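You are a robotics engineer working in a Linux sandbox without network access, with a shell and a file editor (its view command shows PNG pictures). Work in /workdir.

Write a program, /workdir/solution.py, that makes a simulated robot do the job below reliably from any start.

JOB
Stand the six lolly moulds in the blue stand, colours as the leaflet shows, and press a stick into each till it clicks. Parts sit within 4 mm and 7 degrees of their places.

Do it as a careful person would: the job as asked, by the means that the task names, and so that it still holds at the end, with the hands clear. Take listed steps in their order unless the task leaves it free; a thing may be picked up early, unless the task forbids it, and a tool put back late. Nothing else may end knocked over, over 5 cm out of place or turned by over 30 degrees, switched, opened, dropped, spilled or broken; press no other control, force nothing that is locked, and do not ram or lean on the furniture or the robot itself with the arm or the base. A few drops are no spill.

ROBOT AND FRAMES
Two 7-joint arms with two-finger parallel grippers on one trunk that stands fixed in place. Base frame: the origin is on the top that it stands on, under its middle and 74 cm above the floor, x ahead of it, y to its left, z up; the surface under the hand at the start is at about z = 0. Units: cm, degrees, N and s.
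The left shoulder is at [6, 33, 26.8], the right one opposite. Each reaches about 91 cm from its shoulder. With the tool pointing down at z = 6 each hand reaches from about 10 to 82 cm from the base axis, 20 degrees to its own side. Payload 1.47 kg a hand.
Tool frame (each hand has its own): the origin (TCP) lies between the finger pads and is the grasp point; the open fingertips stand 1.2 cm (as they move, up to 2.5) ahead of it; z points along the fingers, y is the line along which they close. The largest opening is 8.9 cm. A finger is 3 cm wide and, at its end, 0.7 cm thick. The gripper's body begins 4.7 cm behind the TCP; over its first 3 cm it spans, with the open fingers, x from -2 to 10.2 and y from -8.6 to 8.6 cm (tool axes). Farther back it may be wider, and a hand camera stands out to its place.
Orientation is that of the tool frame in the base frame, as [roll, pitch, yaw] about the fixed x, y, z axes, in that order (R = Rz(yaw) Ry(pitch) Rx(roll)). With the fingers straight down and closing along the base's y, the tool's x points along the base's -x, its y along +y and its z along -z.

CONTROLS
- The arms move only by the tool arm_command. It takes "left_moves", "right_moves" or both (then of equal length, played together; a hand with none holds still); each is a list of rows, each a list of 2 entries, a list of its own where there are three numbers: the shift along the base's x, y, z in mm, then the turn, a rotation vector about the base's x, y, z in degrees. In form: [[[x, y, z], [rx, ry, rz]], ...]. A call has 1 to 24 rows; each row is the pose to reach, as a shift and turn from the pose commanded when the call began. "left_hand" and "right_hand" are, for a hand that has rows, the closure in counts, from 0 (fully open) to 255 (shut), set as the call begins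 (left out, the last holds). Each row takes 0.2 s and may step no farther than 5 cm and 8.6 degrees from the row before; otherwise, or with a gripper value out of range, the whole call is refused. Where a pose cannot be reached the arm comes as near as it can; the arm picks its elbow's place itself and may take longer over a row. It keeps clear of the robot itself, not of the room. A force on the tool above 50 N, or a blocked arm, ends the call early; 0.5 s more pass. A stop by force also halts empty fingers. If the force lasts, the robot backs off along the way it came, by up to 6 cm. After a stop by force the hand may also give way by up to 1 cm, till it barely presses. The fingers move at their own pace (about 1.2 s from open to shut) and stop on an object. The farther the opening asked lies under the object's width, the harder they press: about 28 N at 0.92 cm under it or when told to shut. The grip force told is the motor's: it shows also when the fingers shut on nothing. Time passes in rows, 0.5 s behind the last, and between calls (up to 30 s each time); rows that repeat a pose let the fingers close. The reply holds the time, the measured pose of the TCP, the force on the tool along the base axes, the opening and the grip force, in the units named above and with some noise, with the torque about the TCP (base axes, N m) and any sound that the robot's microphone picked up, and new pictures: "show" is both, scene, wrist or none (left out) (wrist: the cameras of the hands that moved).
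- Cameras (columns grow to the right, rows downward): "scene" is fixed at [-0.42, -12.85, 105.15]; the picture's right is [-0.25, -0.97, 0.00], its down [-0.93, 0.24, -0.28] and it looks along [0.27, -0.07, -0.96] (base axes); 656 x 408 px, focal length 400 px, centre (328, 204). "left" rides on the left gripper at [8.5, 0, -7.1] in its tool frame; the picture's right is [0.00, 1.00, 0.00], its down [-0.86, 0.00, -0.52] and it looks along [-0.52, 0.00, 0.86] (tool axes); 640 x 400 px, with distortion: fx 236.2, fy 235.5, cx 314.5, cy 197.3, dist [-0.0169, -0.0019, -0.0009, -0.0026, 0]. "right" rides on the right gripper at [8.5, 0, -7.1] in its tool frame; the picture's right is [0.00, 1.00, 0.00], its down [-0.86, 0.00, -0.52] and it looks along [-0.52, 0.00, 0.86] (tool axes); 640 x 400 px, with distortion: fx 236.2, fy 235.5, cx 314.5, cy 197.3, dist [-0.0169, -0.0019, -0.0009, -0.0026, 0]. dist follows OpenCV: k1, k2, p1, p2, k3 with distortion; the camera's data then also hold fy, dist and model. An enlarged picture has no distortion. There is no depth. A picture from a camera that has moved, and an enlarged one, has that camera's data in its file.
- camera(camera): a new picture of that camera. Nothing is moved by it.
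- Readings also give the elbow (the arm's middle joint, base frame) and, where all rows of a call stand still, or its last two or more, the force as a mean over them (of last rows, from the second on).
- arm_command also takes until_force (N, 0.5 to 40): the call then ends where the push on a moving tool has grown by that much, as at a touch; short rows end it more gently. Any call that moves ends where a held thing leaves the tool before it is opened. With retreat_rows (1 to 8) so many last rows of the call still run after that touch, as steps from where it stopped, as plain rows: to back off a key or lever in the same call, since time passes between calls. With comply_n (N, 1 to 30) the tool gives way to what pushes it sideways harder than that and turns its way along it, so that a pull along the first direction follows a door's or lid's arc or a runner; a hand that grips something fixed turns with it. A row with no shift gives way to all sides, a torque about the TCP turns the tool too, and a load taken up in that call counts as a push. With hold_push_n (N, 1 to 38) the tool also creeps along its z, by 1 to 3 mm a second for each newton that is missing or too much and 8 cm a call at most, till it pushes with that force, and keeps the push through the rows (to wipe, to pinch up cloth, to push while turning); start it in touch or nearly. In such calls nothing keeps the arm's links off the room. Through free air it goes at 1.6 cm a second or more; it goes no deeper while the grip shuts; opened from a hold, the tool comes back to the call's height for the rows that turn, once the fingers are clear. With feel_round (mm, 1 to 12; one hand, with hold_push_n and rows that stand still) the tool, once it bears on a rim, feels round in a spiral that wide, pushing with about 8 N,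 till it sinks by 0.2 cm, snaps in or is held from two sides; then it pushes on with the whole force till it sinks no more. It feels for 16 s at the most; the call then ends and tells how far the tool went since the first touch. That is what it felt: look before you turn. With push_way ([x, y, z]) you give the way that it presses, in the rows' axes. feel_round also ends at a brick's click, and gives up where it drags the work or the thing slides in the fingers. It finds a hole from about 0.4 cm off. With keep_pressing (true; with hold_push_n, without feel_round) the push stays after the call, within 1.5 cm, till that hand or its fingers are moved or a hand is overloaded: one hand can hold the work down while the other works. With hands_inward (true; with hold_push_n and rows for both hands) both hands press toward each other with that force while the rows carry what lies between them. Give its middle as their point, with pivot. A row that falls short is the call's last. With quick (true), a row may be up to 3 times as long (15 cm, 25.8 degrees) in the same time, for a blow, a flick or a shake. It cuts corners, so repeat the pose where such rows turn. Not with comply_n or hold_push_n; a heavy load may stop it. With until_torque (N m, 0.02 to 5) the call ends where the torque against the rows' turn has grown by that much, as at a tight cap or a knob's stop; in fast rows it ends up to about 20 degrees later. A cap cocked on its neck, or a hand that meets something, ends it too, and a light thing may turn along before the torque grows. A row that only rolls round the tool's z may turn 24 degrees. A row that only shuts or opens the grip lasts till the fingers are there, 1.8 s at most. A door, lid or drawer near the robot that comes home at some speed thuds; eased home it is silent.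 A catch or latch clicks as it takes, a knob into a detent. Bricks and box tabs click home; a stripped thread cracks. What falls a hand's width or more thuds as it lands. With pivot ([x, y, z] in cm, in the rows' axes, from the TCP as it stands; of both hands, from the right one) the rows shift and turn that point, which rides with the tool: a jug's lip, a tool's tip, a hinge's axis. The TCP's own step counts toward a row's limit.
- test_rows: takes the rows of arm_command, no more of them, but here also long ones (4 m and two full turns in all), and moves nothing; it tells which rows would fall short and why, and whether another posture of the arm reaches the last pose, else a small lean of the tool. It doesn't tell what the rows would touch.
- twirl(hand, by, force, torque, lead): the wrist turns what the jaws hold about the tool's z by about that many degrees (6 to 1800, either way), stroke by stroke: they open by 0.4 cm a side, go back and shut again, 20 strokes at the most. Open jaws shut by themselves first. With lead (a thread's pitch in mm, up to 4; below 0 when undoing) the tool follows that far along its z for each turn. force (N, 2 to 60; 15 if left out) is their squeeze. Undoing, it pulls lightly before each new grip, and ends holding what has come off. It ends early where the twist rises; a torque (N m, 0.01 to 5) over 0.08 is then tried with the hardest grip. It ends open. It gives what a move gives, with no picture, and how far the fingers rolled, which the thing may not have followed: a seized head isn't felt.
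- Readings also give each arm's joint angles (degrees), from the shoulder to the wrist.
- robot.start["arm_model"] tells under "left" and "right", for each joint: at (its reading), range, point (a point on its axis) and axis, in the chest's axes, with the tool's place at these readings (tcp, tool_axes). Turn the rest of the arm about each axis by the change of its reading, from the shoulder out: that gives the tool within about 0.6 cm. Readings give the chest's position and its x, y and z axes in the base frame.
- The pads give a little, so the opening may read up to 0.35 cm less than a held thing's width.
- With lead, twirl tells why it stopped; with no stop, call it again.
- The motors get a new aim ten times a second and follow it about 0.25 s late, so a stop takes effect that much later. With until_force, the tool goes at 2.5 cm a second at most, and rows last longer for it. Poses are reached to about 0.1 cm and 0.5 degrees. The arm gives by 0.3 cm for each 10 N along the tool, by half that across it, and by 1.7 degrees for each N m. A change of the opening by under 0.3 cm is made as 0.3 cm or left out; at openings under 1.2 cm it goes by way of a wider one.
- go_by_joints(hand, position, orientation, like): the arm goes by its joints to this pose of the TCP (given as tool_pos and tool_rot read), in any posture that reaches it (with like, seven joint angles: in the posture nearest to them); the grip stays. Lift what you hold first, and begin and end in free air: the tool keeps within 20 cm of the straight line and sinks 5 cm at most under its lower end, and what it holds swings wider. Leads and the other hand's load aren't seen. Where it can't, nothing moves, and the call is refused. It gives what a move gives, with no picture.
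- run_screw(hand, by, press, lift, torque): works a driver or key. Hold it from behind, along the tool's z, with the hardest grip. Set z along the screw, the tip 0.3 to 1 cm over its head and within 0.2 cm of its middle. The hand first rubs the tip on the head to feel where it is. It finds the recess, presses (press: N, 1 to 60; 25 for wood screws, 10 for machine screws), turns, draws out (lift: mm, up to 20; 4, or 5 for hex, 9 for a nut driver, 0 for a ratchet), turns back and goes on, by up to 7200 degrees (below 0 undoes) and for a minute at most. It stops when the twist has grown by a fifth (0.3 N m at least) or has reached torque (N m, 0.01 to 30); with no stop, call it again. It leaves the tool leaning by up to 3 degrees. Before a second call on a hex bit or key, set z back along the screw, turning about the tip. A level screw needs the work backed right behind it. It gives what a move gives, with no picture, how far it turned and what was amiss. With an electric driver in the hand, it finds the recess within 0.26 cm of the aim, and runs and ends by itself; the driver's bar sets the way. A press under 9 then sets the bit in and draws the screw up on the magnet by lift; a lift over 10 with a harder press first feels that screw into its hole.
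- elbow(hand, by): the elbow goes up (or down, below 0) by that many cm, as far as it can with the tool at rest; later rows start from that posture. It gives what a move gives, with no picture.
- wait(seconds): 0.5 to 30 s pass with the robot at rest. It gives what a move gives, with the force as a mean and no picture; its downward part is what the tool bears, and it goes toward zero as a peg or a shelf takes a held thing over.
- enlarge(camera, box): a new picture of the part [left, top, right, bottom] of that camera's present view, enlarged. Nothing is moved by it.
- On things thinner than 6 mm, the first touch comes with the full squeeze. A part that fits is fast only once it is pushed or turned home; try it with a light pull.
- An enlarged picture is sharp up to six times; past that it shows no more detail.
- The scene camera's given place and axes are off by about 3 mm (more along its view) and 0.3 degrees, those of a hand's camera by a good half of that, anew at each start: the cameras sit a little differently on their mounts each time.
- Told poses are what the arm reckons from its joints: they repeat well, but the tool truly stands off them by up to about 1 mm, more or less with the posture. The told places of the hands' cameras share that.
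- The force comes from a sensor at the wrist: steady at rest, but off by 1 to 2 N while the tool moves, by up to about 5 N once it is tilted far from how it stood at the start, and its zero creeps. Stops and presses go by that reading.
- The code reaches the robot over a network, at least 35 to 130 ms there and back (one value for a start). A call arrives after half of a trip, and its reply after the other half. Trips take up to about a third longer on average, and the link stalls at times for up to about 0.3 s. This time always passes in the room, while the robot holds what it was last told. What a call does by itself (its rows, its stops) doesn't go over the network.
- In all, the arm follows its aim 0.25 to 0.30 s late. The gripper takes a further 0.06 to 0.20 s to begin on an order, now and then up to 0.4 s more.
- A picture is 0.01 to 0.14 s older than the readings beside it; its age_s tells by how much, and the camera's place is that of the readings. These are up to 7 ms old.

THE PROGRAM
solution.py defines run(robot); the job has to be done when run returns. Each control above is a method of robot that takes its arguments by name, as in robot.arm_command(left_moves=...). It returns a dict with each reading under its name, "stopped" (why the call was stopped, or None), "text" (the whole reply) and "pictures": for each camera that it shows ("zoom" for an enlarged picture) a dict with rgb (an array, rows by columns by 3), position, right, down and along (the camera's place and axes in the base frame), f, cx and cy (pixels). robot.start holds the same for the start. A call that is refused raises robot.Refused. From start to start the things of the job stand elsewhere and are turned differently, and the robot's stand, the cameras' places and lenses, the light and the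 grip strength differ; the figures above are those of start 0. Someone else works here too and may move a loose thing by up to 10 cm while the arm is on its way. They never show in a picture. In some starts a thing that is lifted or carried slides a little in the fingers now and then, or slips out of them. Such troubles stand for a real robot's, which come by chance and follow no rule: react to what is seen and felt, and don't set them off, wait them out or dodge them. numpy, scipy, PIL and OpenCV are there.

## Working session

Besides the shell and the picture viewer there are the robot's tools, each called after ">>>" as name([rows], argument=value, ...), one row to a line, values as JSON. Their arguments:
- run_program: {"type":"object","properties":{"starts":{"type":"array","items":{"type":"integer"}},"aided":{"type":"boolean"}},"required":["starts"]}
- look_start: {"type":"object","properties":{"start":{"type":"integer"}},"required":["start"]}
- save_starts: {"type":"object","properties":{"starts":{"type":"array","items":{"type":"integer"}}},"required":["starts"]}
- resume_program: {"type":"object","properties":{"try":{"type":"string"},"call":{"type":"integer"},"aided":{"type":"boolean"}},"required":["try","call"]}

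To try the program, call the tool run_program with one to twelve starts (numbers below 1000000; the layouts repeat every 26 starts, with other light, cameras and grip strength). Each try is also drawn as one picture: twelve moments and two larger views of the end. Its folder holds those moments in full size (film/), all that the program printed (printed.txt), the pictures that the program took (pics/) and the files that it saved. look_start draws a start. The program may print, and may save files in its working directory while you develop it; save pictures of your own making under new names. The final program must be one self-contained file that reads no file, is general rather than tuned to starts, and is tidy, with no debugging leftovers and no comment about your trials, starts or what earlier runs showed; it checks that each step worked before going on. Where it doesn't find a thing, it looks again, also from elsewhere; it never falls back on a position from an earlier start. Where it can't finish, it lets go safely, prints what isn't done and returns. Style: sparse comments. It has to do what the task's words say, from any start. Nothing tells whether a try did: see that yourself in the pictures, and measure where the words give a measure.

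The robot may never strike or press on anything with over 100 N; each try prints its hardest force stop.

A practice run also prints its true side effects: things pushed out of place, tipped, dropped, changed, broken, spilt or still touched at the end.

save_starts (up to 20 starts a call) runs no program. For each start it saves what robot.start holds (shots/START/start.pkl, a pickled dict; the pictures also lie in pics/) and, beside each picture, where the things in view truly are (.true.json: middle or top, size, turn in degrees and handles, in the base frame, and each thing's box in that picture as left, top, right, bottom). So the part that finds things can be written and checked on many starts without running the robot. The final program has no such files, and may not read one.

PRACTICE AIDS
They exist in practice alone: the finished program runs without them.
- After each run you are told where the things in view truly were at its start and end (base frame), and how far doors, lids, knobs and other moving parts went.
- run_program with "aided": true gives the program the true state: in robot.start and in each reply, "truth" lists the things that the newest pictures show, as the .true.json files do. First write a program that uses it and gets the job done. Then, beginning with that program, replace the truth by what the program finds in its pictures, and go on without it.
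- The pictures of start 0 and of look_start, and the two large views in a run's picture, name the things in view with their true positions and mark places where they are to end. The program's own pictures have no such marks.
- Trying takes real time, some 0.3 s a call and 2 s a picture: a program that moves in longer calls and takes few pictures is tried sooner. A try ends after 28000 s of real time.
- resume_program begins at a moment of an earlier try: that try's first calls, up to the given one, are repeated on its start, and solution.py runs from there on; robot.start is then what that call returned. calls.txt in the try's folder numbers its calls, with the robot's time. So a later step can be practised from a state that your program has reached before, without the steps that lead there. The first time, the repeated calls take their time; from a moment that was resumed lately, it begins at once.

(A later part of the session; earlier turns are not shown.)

>>> run_program(starts=[0,1,28,3,4,5,6,7,8,9,10,11], aided=true)

```text
start 0: the program ran to its end; ended at 73 s after 44 calls; force stops 0; side effects: none; picture: runs/009_start0/film.png
truly, at the start (base frame, cm): lolly stand middle [27.8, -29.0, 1.8], turned -90.0 degrees; carrot lolly mould middle [32.2, -3.3, 4.5], turned -91.0 degrees; mango lolly mould middle [32.0, -10.8, 4.5], turned -91.0 degrees; berry lolly mould middle [32.3, 4.2, 4.5], turned -91.0 degrees; carrot lolly mould middle [11.7, 3.8, 4.0], turned 87.0 degrees; mango lolly mould middle [10.2, -5.4, 4.0], turned -54.0 degrees; berry lolly mould middle [21.0, 6.2, 4.5], turned -42.0 degrees; lolly stick middle [29.5, -47.9, 2.6], turned -100.0 degrees; lolly stick middle [25.9, -54.6, 2.6], turned 168.0 degrees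; lolly stick middle [28.0, -64.9, 6.0], turned -102.0 degrees; lolly stick middle [11.1, -51.1, 2.1], turned -93.0 degrees; lolly stick middle [19.7, -55.6, 6.0], turned -102.0 degrees; lolly stick middle [18.2, -62.9, 6.0], turned -102.0 degrees; white mould tray middle [27.2, -3.2, 0.7], turned -91.0 degrees; smoothie lollies leaflet middle [50.3, -26.3, 13.3], turned -90.0 degrees; white stick tray middle [24.6, -56.6, 3.1], turned -102.0 degrees
truly, at the end (base frame, cm): lolly stand middle [27.8, -29.0, 1.8], turned -90.0 degrees; carrot lolly mould middle [32.2, -3.3, 4.5], turned -91.0 degrees; mango lolly mould middle [32.0, -10.8, 4.5], turned -91.0 degrees; berry lolly mould middle [32.3, 4.2, 4.5], turned -91.0 degrees; carrot lolly mould middle [11.7, 3.8, 4.0], turned 87.0 degrees; mango lolly mould middle [10.2, -5.4, 4.0], turned -54.0 degrees; berry lolly mould middle [21.0, 6.2, 4.5], turned -42.0 degrees; lolly stick middle [29.5, -47.9, 2.6], turned -100.0 degrees; lolly stick middle [25.9, -54.6, 2.6], turned 168.0 degrees; lolly stick middle [28.0, -64.9, 6.0], turned -102.0 degrees; lolly stick middle [11.1, -51.1, 2.1], turned -93.0 degrees; lolly stick middle [19.7, -55.6, 6.0], turned -102.0 degrees; lolly stick middle [18.2, -62.9, 6.0], turned -102.0 degrees; white stick tray middle [24.6, -56.6, 3.1], turned -102.0 degrees; smoothie lollies leaflet middle [50.3, -26.3, 13.3], turned -90.0 degrees

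start 1: the program ran to its end; ended at 73 s after 44 calls; force stops 0; side effects: none; picture: runs/009_start1/film.png
truly, at the start (base frame, cm): lolly stand middle [35.3, -30.3, 1.8], turned 28.0 degrees; carrot lolly mould middle [43.8, -1.9, 4.5], turned 92.0 degrees; mango lolly mould middle [40.4, -10.7, 4.5], turned -95.0 degrees; berry lolly mould middle [44.0, 6.1, 4.5], turned -100.0 degrees; carrot lolly mould middle [35.5, -6.8, 4.5], turned -125.0 degrees; mango lolly mould middle [37.3, 5.3, 4.5], turned -31.0 degrees; berry lolly mould middle [27.8, -2.9, 4.5], turned 42.0 degrees; lolly stick middle [42.1, -46.1, 2.6], turned -164.0 degrees; lolly stick middle [29.6, -67.0, 2.6], turned 14.0 degrees; lolly stick middle [37.5, -63.6, 2.6], turned -49.0 degrees; lolly stick middle [33.6, -48.0, 2.6], turned 45.0 degrees; lolly stick middle [30.8, -56.5, 6.0], turned -90.0 degrees; lolly stick middle [22.8, -46.5, 2.1], turned -116.0 degrees; white mould tray middle [36.0, -2.9, 0.7], turned -95.0 degrees; smoothie lollies leaflet middle [60.9, -29.0, 13.3], turned -92.0 degrees
truly, at the end (base frame, cm): lolly stand middle [35.3, -30.3, 1.8], turned 28.0 degrees; carrot lolly mould middle [43.8, -1.9, 4.5], turned 92.0 degrees; mango lolly mould middle [40.4, -10.7, 4.5], turned -95.0 degrees; berry lolly mould middle [44.0, 6.1, 4.5], turned -100.0 degrees; carrot lolly mould middle [35.5, -6.8, 4.5], turned -125.0 degrees; mango lolly mould middle [37.3, 5.3, 4.5], turned -31.0 degrees; berry lolly mould middle [27.8, -2.9, 4.5], turned 42.0 degrees; lolly stick middle [42.1, -46.1, 2.6], turned -164.0 degrees; lolly stick middle [29.6, -67.0, 2.6], turned 14.0 degrees; lolly stick middle [37.5, -63.6, 2.6], turned -49.0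 degrees; lolly stick middle [33.6, -48.0, 2.6], turned 45.0 degrees; lolly stick middle [30.8, -56.5, 6.0], turned -90.0 degrees; lolly stick middle [22.8, -46.5, 2.1], turned -116.0 degrees; white stick tray middle [35.8, -56.5, 3.1], turned -90.0 degrees; smoothie lollies leaflet middle [60.9, -29.0, 13.3], turned -92.0 degrees

start 28: the program ran to its end; ended at 79 s after 48 calls; force stops 0; side effects: none; picture: runs/009_start28/film.png
truly, at the start (base frame, cm): lolly stand middle [40.6, -20.5, 1.8], turned -144.0 degrees; carrot lolly mould middle [27.7, 2.8, 4.5], turned 139.0 degrees; mango lolly mould middle [22.1, -16.2, 4.0], turned 130.0 degrees; berry lolly mould middle [19.8, 14.7, 4.5], turned -65.0 degrees; carrot lolly mould middle [15.6, 8.6, 4.5], turned -49.0 degrees; mango lolly mould middle [9.8, 2.5, 4.5], turned 66.0 degrees; berry lolly mould middle [21.3, 0.7, 4.5], turned 77.0 degrees; lolly stick middle [56.4, -27.0, 6.0], turned -45.0 degrees; lolly stick middle [57.7, -35.5, 2.6], turned -164.0 degrees; lolly stick middle [67.0, -37.6, 6.0], turned -45.0 degrees; lolly stick middle [41.6, -38.3, 2.1], turned -85.0 degrees; lolly stick middle [52.8, -41.3, 2.5], turned -106.0 degrees; lolly stick middle [60.0, -44.7, 6.0], turned -45.0 degrees; smoothie lollies leaflet middle [60.2, -0.9, 13.3], turned -42.0 degrees; white stick tray middle [58.2, -35.9, 3.1], turned -45.0 degrees; white mould tray middle [19.5, 4.5, 0.7], turned -45.0 degrees
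truly, at the end (base frame, cm): lolly stand middle [40.6, -20.5, 1.8], turned -144.0 degrees; carrot lolly mould middle [27.7, 2.8, 4.5], turned 139.0 degrees; mango lolly mould middle [22.1, -16.2, 4.0], turned 130.0 degrees; berry lolly mould middle [19.8, 14.7, 4.5], turned -65.0 degrees; carrot lolly mould middle [15.6, 8.6, 4.5], turned -49.0 degrees; mango lolly mould middle [9.8, 2.5, 4.5], turned 66.0 degrees; berry lolly mould middle [21.3, 0.7, 4.5], turned 77.0 degrees; lolly stick middle [56.4, -27.0, 6.0], turned -45.0 degrees; lolly stick middle [57.7, -35.5, 2.6], turned -164.0 degrees; lolly stick middle [67.0, -37.6, 6.0], turned -45.0 degrees; lolly stick middle [41.6, -38.3, 2.1], turned -85.0 degrees; lolly stick middle [52.8, -41.3, 2.5], turned -106.0 degrees; lolly stick middle [60.0, -44.7, 6.0], turned -45.0 degrees; white mould tray middle [19.5, 4.5, 0.7], turned -45.0 degrees; smoothie lollies leaflet middle [60.2, -0.9, 13.3], turned -42.0 degrees

start 3: the program ran to its end; ended at 73 s after 44 calls; force stops 0; side effects: none; picture: runs/009_start3/film.png
truly, at the start (base frame, cm): lolly stand middle [37.4, -27.5, 1.8], turned -7.0 degrees; carrot lolly mould middle [42.5, -0.1, 4.5], turned -94.0 degrees; mango lolly mould middle [41.9, -7.6, 4.5], turned -94.0 degrees; berry lolly mould middle [43.1, 7.4, 4.5], turned -94.0 degrees; carrot lolly mould middle [20.8, -8.1, 4.0], turned -83.0 degrees; mango lolly mould middle [29.3, -6.1, 4.5], turned -126.0 degrees; berry lolly mould middle [36.8, -0.6, 4.5], turned -76.0 degrees; lolly stick middle [19.6, -53.4, 2.1], turned -41.0 degrees; lolly stick middle [34.9, -58.8, 2.6], turned 9.0 degrees; lolly stick middle [34.6, -64.0, 3.8], turned 96.0 degrees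; lolly stick middle [28.4, -49.9, 6.0], turned -86.0 degrees; lolly stick middle [29.0, -57.4, 6.0], turned -86.0 degrees; lolly stick middle [34.9, -47.4, 2.6], turned -83.0 degrees; white mould tray middle [37.6, 0.3, 0.7], turned -94.0 degrees; smoothie lollies leaflet middle [61.6, -31.7, 13.3], turned -92.0 degrees
truly, at the end (base frame, cm): lolly stand middle [37.4, -27.5, 1.8], turned -7.0 degrees; carrot lolly mould middle [42.5, -0.1, 4.5], turned -94.0 degrees; mango lolly mould middle [41.9, -7.6, 4.5], turned -94.0 degrees; berry lolly mould middle [43.1, 7.4, 4.5], turned -94.0 degrees; carrot lolly mould middle [20.8, -8.1, 4.0], turned -83.0 degrees; mango lolly mould middle [29.3, -6.1, 4.5], turned -126.0 degrees; berry lolly mould middle [36.8, -0.6, 4.5], turned -76.0 degrees; lolly stick middle [19.6, -53.4, 2.1], turned -41.0 degrees; lolly stick middle [34.9, -58.8, 2.6], turned 9.0 degrees; lolly stick middle [34.6, -64.0, 3.8], turned 96.0 degrees; lolly stick middle [28.4, -49.9, 6.0], turned -86.0 degrees; lolly stick middle [29.0, -57.4, 6.0], turned -86.0 degrees; lolly stick middle [34.9, -47.4, 2.6], turned -83.0 degrees; white stick tray middle [34.0, -57.0, 3.1], turned -86.0 degrees; smoothie lollies leaflet middle [61.6, -31.7, 13.3], turned -92.0 degrees

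start 4: the program ran to its end; ended at 73 s after 44 calls; force stops 0; side effects: none; picture: runs/009_start4/film.png
truly, at the start (base frame, cm): lolly stand middle [32.1, -22.5, 1.8], turned -85.0 degrees; carrot lolly mould middle [36.7, 4.1, 4.5], turned 164.0 degrees; mango lolly mould middle [39.0, -4.4, 4.5], turned -92.0 degrees; berry lolly mould middle [39.0, 10.4, 4.5], turned 156.0 degrees; carrot lolly mould middle [16.6, 6.8, 4.0], turned 47.0 degrees; mango lolly mould middle [18.1, -0.7, 4.0], turned -99.0 degrees; berry lolly mould middle [27.1, -0.1, 4.5], turned 48.0 degrees; lolly stick middle [38.5, -40.6, 2.6], turned 7.0 degrees; lolly stick middle [33.8, -48.8, 2.6], turned 179.0 degrees; lolly stick middle [36.0, -59.2, 6.0], turned -92.0 degrees; lolly stick middle [18.7, -46.7, 1.8], turned 85.0 degrees; lolly stick middle [26.3, -51.4, 6.0], turned -92.0 degrees; lolly stick middle [28.7, -56.3, 2.6], turned 168.0 degrees; smoothie lollies leaflet middle [56.6, -24.9, 13.3], turned -92.0 degrees; white mould tray middle [30.8, 3.5, 0.7], turned -90.0 degrees; white stick tray middle [31.2, -51.6, 3.1], turned -92.0 degrees
truly, at the end (base frame, cm): lolly stand middle [32.1, -22.5, 1.8], turned -85.0 degrees; carrot lolly mould middle [36.7, 4.1, 4.5], turned 164.0 degrees; mango lolly mould middle [39.0, -4.4, 4.5], turned -92.0 degrees; berry lolly mould middle [39.0, 10.4, 4.5], turned 156.0 degrees; carrot lolly mould middle [16.6, 6.8, 4.0], turned 47.0 degrees; mango lolly mould middle [18.1, -0.7, 4.0], turned -99.0 degrees; berry lolly mould middle [27.1, -0.1, 4.5], turned 48.0 degrees; lolly stick middle [38.5, -40.6, 2.6], turned 7.0 degrees; lolly stick middle [33.8, -48.8, 2.6], turned 179.0 degrees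; lolly stick middle [36.0, -59.2, 6.0], turned -92.0 degrees; lolly stick middle [18.7, -46.7, 1.8], turned 85.0 degrees; lolly stick middle [26.3, -51.4, 6.0], turned -92.0 degrees; lolly stick middle [28.7, -56.3, 2.6], turned 168.0 degrees; white stick tray middle [31.2, -51.6, 3.1], turned -92.0 degrees; smoothie lollies leaflet middle [56.6, -24.9, 13.3], turned -92.0 degrees

start 5: the program ran to its end; ended at 71 s after 44 calls; force stops 0; side effects: none; picture: runs/009_start5/film.png
truly, at the start (base frame, cm): lolly stand middle [36.8, -28.7, 1.8], turned -90.0 degrees; carrot lolly mould middle [40.8, -1.5, 4.5], turned -90.0 degrees; mango lolly mould middle [43.6, -10.5, 4.5], turned 128.0 degrees; berry lolly mould middle [40.8, 6.0, 4.5], turned -90.0 degrees; carrot lolly mould middle [35.5, -2.3, 4.5], turned 90.0 degrees; mango lolly mould middle [28.7, 2.1, 4.5], turned -178.0 degrees; berry lolly mould middle [20.4, -0.4, 4.0], turned 103.0 degrees; lolly stick middle [37.0, -54.2, 2.6], turned -180.0 degrees; lolly stick middle [36.5, -66.2, 2.6], turned -98.0 degrees; lolly stick middle [32.5, -46.2, 2.6], turned 177.0 degrees; lolly stick middle [27.3, -49.5, 2.5], turned -141.0 degrees; lolly stick middle [28.3, -59.5, 2.6], turned -2.0 degrees; lolly stick middle [29.2, -63.9, 6.0], turned -93.0 degrees; white mould tray middle [35.8, -1.5, 0.7], turned -90.0 degrees; smoothie lollies leaflet middle [60.2, -29.1, 13.3], turned -93.0 degrees; white stick tray middle [34.6, -56.6, 3.1], turned -93.0 degrees
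truly, at the end (base frame, cm): lolly stand middle [36.8, -28.7, 1.8], turned -90.0 degrees; carrot lolly mould middle [40.8, -1.5, 4.5], turned -90.0 degrees; mango lolly mould middle [43.6, -10.5, 4.5], turned 128.0 degrees; berry lolly mould middle [40.8, 6.0, 4.5], turned -90.0 degrees; carrot lolly mould middle [35.5, -2.3, 4.5], turned 90.0 degrees; mango lolly mould middle [28.7, 2.1, 4.5], turned -178.0 degrees; berry lolly mould middle [20.4, -0.4, 4.0], turned 103.0 degrees; lolly stick middle [37.0, -54.2, 2.6], turned -180.0 degrees; lolly stick middle [36.5, -66.2, 2.6], turned -98.0 degrees; lolly stick middle [32.5, -46.2, 2.6], turned 177.0 degrees; lolly stick middle [27.3, -49.5, 2.5], turned -141.0 degrees; lolly stick middle [28.3, -59.5, 2.6], turned -2.0 degrees; lolly stick middle [29.2, -63.9, 6.0], turned -93.0 degrees; white stick tray middle [34.6, -56.6, 3.1], turned -93.0 degrees; smoothie lollies leaflet middle [60.2, -29.1, 13.3], turned -93.0 degrees

start 6: the program ran to its end; ended at 75 s after 44 calls; force stops 0; side effects: none; picture: runs/009_start6/film.png
truly, at the start (base frame, cm): lolly stand middle [36.9, -30.1, 1.8], turned -91.0 degrees; carrot lolly mould middle [26.5, -18.0, 4.0], turned 90.0 degrees; mango lolly mould middle [40.3, -1.0, 4.5], turned -175.0 degrees; berry lolly mould middle [40.0, 6.8, 4.5], turned -67.0 degrees; carrot lolly mould middle [22.5, 3.3, 4.0], turned -122.0 degrees; mango lolly mould middle [32.7, -1.0, 4.5], turned 42.0 degrees; berry lolly mould middle [27.9, -7.2, 4.5], turned 178.0 degrees; lolly stick middle [41.4, -49.3, 6.0], turned -93.0 degrees; lolly stick middle [35.6, -57.6, 2.6], turned -32.0 degrees; lolly stick middle [40.6, -64.3, 6.0], turned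 -93.0 degrees; lolly stick middle [23.8, -47.8, 1.8], turned 85.0 degrees; lolly stick middle [34.0, -51.1, 2.6], turned -11.0 degrees; lolly stick middle [26.3, -62.2, 2.8], turned -83.0 degrees; white mould tray middle [35.8, -1.5, 0.7], turned -90.0 degrees; smoothie lollies leaflet middle [61.1, -25.7, 13.3], turned -89.0 degrees; white stick tray middle [36.0, -56.5, 3.1], turned -93.0 degrees
truly, at the end (base frame, cm): lolly stand middle [36.9, -30.1, 1.8], turned -91.0 degrees; carrot lolly mould middle [26.5, -18.0, 4.0], turned 90.0 degrees; mango lolly mould middle [40.3, -1.0, 4.5], turned -175.0 degrees; berry lolly mould middle [40.0, 6.8, 4.5], turned -67.0 degrees; carrot lolly mould middle [22.5, 3.3, 4.0], turned -122.0 degrees; mango lolly mould middle [32.7, -1.0, 4.5], turned 42.0 degrees; berry lolly mould middle [27.9, -7.2, 4.5], turned 178.0 degrees; lolly stick middle [41.4, -49.3, 6.0], turned -93.0 degrees; lolly stick middle [35.6, -57.6, 2.6], turned -32.0 degrees; lolly stick middle [40.6, -64.3, 6.0], turned -93.0 degrees; lolly stick middle [23.8, -47.8, 1.8], turned 85.0 degrees; lolly stick middle [34.0, -51.1, 2.6], turned -11.0 degrees; lolly stick middle [26.3, -62.2, 2.8], turned -83.0 degrees; white stick tray middle [36.0, -56.5, 3.1], turned -93.0 degrees; smoothie lollies leaflet middle [61.1, -25.7, 13.3], turned -89.0 degrees

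start 7: the program ran to its end; ended at 70 s after 44 calls; force stops 0; side effects: none; picture: runs/009_start7/film.png
truly, at the start (base frame, cm): lolly stand middle [35.1, -27.5, 1.8], turned -85.0 degrees; carrot lolly mould middle [40.8, -1.5, 4.5], turned -90.0 degrees; mango lolly mould middle [43.4, -11.6, 4.5], turned -19.0 degrees; berry lolly mould middle [40.8, 6.0, 4.5], turned -90.0 degrees; carrot lolly mould middle [20.2, -9.6, 4.0], turned -70.0 degrees; mango lolly mould middle [26.9, -4.4, 4.5], turned 102.0 degrees; berry lolly mould middle [34.2, -2.4, 4.5], turned 37.0 degrees; lolly stick middle [36.1, -48.4, 2.6], turned -24.0 degrees; lolly stick middle [33.6, -65.5, 2.6], turned 116.0 degrees; lolly stick middle [42.5, -63.3, 6.0], turned -119.0 degrees; lolly stick middle [29.2, -45.4, 2.7], turned 179.0 degrees; lolly stick middle [42.5, -45.4, 2.7], turned -176.0 degrees; white mould tray middle [35.8, -1.5, 0.7], turned -90.0 degrees; white stick tray middle [35.8, -56.5, 3.1], turned -90.0 degrees; smoothie lollies leaflet middle [61.3, -23.5, 13.3], turned -88.0 degrees
truly, at the end (base frame, cm): lolly stand middle [35.1, -27.5, 1.8], turned -85.0 degrees; carrot lolly mould middle [40.8, -1.5, 4.5], turned -90.0 degrees; mango lolly mould middle [43.4, -11.6, 4.5], turned -19.0 degrees; berry lolly mould middle [40.8, 6.0, 4.5], turned -90.0 degrees; carrot lolly mould middle [20.2, -9.6, 4.0], turned -70.0 degrees; mango lolly mould middle [26.9, -4.4, 4.5], turned 102.0 degrees; berry lolly mould middle [34.2, -2.4, 4.5], turned 37.0 degrees; lolly stick middle [36.1, -48.4, 2.6], turned -24.0 degrees; lolly stick middle [33.6, -65.5, 2.6], turned 116.0 degrees; lolly stick middle [42.5, -63.3, 6.0], turned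 -119.0 degrees; lolly stick middle [29.2, -45.4, 2.7], turned 179.0 degrees; lolly stick middle [13.4, -54.5, 2.8], turned 178.0 degrees; lolly stick middle [42.5, -45.4, 2.7], turned -176.0 degrees; white stick tray middle [35.8, -56.5, 3.1], turned -90.0 degrees

start 8: the program ran to its end; ended at 72 s after 44 calls; force stops 0; side effects: none; picture: runs/009_start8/film.png
truly, at the start (base frame, cm): lolly stand middle [29.9, -29.1, 1.8], turned -94.0 degrees; carrot lolly mould middle [33.3, -1.9, 4.5], turned -75.0 degrees; mango lolly mould middle [30.8, -9.0, 4.5], turned -90.0 degrees; berry lolly mould middle [33.6, 5.1, 4.5], turned -146.0 degrees; carrot lolly mould middle [21.9, 7.3, 4.5], turned 135.0 degrees; mango lolly mould middle [10.9, 3.9, 4.0], turned 129.0 degrees; berry lolly mould middle [19.5, -7.2, 4.5], turned 175.0 degrees; lolly stick middle [33.3, -46.1, 2.7], turned -177.0 degrees; lolly stick middle [31.4, -57.5, 6.0], turned -87.0 degrees; lolly stick middle [30.2, -65.7, 6.0], turned 118.0 degrees; lolly stick middle [23.1, -48.5, 2.6], turned 88.0 degrees; lolly stick middle [11.9, -50.5, 2.1], turned 24.0 degrees; lolly stick middle [19.4, -61.5, 2.6], turned 108.0 degrees; smoothie lollies leaflet middle [50.3, -17.9, 13.3], turned -93.0 degrees; white mould tray middle [25.8, -1.5, 0.7], turned -90.0 degrees; white stick tray middle [26.4, -57.8, 3.1], turned -87.0 degrees
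truly, at the end (base frame, cm): lolly stand middle [29.9, -29.1, 1.8], turned -94.0 degrees; carrot lolly mould middle [33.3, -1.9, 4.5], turned -75.0 degrees; mango lolly mould middle [30.8, -9.0, 4.5], turned -90.0 degrees; berry lolly mould middle [33.6, 5.1, 4.5], turned -146.0 degrees; carrot lolly mould middle [21.9, 7.3, 4.5], turned 135.0 degrees; mango lolly mould middle [10.9, 3.9, 4.0], turned 129.0 degrees; berry lolly mould middle [19.5, -7.2, 4.5], turned 175.0 degrees; lolly stick middle [33.3, -46.1, 2.7], turned -177.0 degrees; lolly stick middle [31.4, -57.5, 6.0], turned -87.0 degrees; lolly stick middle [30.2, -65.7, 6.0], turned 118.0 degrees; lolly stick middle [23.1, -48.5, 2.6], turned 88.0 degrees; lolly stick middle [11.9, -50.5, 2.1], turned 24.0 degrees; lolly stick middle [19.4, -61.5, 2.6], turned 108.0 degrees; white stick tray middle [26.4, -57.8, 3.1], turned -87.0 degrees

start 9: the program ran to its end; ended at 72 s after 44 calls; force stops 0; side effects: none; picture: runs/009_start9/film.png
truly, at the start (base frame, cm): lolly stand middle [40.4, -29.5, 1.8], turned -94.0 degrees; carrot lolly mould middle [42.3, -3.1, 4.5], turned -93.0 degrees; mango lolly mould middle [43.9, -12.7, 4.5], turned -53.0 degrees; berry lolly mould middle [42.7, 4.4, 4.5], turned -93.0 degrees; carrot lolly mould middle [36.0, -10.0, 4.5], turned -87.0 degrees; mango lolly mould middle [34.8, -2.8, 4.5], turned -46.0 degrees; berry lolly mould middle [20.5, -10.1, 4.0], turned 0.0 degrees; lolly stick middle [39.7, -49.1, 6.0], turned -91.0 degrees; lolly stick middle [41.5, -56.0, 5.9], turned -93.0 degrees; lolly stick middle [37.0, -61.6, 2.6], turned 179.0 degrees; lolly stick middle [27.7, -45.0, 2.6], turned -6.0 degrees; lolly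 stick middle [25.8, -57.9, 2.6], turned 64.0 degrees; lolly stick middle [32.0, -65.8, 2.6], turned 109.0 degrees; white mould tray middle [37.3, -2.8, 0.7], turned -93.0 degrees; smoothie lollies leaflet middle [61.3, -28.9, 13.3], turned -91.0 degrees; white stick tray middle [34.6, -56.6, 3.1], turned -91.0 degrees
truly, at the end (base frame, cm): lolly stand middle [40.4, -29.5, 1.8], turned -94.0 degrees; carrot lolly mould middle [42.3, -3.1, 4.5], turned -93.0 degrees; mango lolly mould middle [43.9, -12.7, 4.5], turned -53.0 degrees; berry lolly mould middle [42.7, 4.4, 4.5], turned -93.0 degrees; carrot lolly mould middle [36.0, -10.0, 4.5], turned -87.0 degrees; mango lolly mould middle [34.8, -2.8, 4.5], turned -46.0 degrees; berry lolly mould middle [20.5, -10.1, 4.0], turned 0.0 degrees; lolly stick middle [39.7, -49.1, 6.0], turned -91.0 degrees; lolly stick middle [41.5, -56.0, 5.9], turned -93.0 degrees; lolly stick middle [37.0, -61.6, 2.6], turned 179.0 degrees; lolly stick middle [27.7, -45.0, 2.6], turned -6.0 degrees; lolly stick middle [25.8, -57.9, 2.6], turned 64.0 degrees; lolly stick middle [32.0, -65.8, 2.6], turned 109.0 degrees; white stick tray middle [34.6, -56.6, 3.1], turned -91.0 degrees; smoothie lollies leaflet middle [61.3, -28.9, 13.3], turned -91.0 degrees

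start 10: the program ran to its end; ended at 72 s after 44 calls; force stops 0; side effects: none; picture: runs/009_start10/film.png
truly, at the start (base frame, cm): lolly stand middle [38.4, -28.2, 1.8], turned 92.0 degrees; carrot lolly mould middle [26.0, -17.9, 4.0], turned -24.0 degrees; mango lolly mould middle [43.0, -2.4, 4.5], turned 110.0 degrees; berry lolly mould middle [42.5, 7.2, 4.5], turned 116.0 degrees; carrot lolly mould middle [23.0, 2.8, 4.0], turned -85.0 degrees; mango lolly mould middle [33.8, -8.9, 4.5], turned -46.0 degrees; berry lolly mould middle [22.9, -9.1, 4.0], turned -97.0 degrees; lolly stick middle [36.1, -46.9, 2.6], turned -65.0 degrees; lolly stick middle [39.8, -55.6, 6.0], turned -91.0 degrees; lolly stick middle [39.6, -63.1, 6.0], turned -91.0 degrees; lolly stick middle [21.6, -44.5, 1.8], turned 61.0 degrees; lolly stick middle [29.8, -55.4, 6.0], turned -91.0 degrees; lolly stick middle [29.6, -62.9, 6.0], turned -91.0 degrees; white mould tray middle [35.8, -1.5, 0.7], turned -90.0 degrees; smoothie lollies leaflet middle [61.1, -32.7, 13.3], turned -89.0 degrees; white stick tray middle [34.8, -55.5, 3.1], turned -91.0 degrees
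truly, at the end (base frame, cm): lolly stand middle [38.4, -28.2, 1.8], turned 92.0 degrees; carrot lolly mould middle [26.0, -17.9, 4.0], turned -24.0 degrees; mango lolly mould middle [43.0, -2.4, 4.5], turned 110.0 degrees; berry lolly mould middle [42.5, 7.2, 4.5], turned 116.0 degrees; carrot lolly mould middle [23.0, 2.8, 4.0], turned -85.0 degrees; mango lolly mould middle [33.8, -8.9, 4.5], turned -46.0 degrees; berry lolly mould middle [22.9, -9.1, 4.0], turned -97.0 degrees; lolly stick middle [36.1, -46.9, 2.6], turned -65.0 degrees; lolly stick middle [39.8, -55.6, 6.0], turned -91.0 degrees; lolly stick middle [39.6, -63.1, 6.0], turned -91.0 degrees; lolly stick middle [21.6, -44.5, 1.8], turned 61.0 degrees; lolly stick middle [29.8, -55.4, 6.0], turned -91.0 degrees; lolly stick middle [29.6, -62.9, 6.0], turned -91.0 degrees; white stick tray middle [34.8, -55.5, 3.1], turned -91.0 degrees; smoothie lollies leaflet middle [61.1, -32.7, 13.3], turned -89.0 degrees

start 11: the program ran to its end; ended at 76 s after 44 calls; force stops 0; side effects: none; picture: runs/009_start11/film.png
truly, at the start (base frame, cm): lolly stand middle [35.3, -30.6, 1.8], turned 6.0 degrees; carrot lolly mould middle [43.8, -1.9, 4.5], turned -84.0 degrees; mango lolly mould middle [42.0, -8.3, 4.5], turned -140.0 degrees; berry lolly mould middle [40.6, 7.1, 4.5], turned -67.0 degrees; carrot lolly mould middle [22.9, -7.9, 4.0], turned -100.0 degrees; mango lolly mould middle [20.0, 7.0, 4.0], turned 85.0 degrees; berry lolly mould middle [31.2, -1.0, 4.5], turned -92.0 degrees; lolly stick middle [38.0, -50.9, 2.6], turned -128.0 degrees; lolly stick middle [41.8, -57.4, 6.0], turned -84.0 degrees; lolly stick middle [42.5, -64.9, 6.0], turned -84.0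 degrees; lolly stick middle [22.9, -50.1, 1.8], turned 84.0 degrees; lolly stick middle [35.5, -60.7, 2.6], turned -11.0 degrees; lolly stick middle [36.3, -67.3, 2.5], turned -59.0 degrees; white mould tray middle [36.2, -1.2, 0.7], turned -92.0 degrees; smoothie lollies leaflet middle [61.2, -25.9, 13.3], turned -87.0 degrees; white stick tray middle [36.8, -57.9, 3.1], turned -84.0 degrees
truly, at the end (base frame, cm): lolly stand middle [35.3, -30.6, 1.8], turned 6.0 degrees; carrot lolly mould middle [43.8, -1.9, 4.5], turned -84.0 degrees; mango lolly mould middle [42.0, -8.3, 4.5], turned -140.0 degrees; berry lolly mould middle [40.6, 7.1, 4.5], turned -67.0 degrees; carrot lolly mould middle [22.9, -7.9, 4.0], turned -100.0 degrees; mango lolly mould middle [20.0, 7.0, 4.0], turned 85.0 degrees; berry lolly mould middle [31.2, -1.0, 4.5], turned -92.0 degrees; lolly stick middle [38.0, -50.9, 2.6], turned -128.0 degrees; lolly stick middle [41.8, -57.4, 6.0], turned -84.0 degrees; lolly stick middle [42.5, -64.9, 6.0], turned -84.0 degrees; lolly stick middle [22.9, -50.1, 1.8], turned 84.0 degrees; lolly stick middle [35.5, -60.7, 2.6], turned -11.0 degrees; lolly stick middle [36.3, -67.3, 2.5], turned -59.0 degrees; white stick tray middle [36.8, -57.9, 3.1], turned -84.0 degrees; smoothie lollies leaflet middle [61.2, -25.9, 13.3], turned -87.0 degrees
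```

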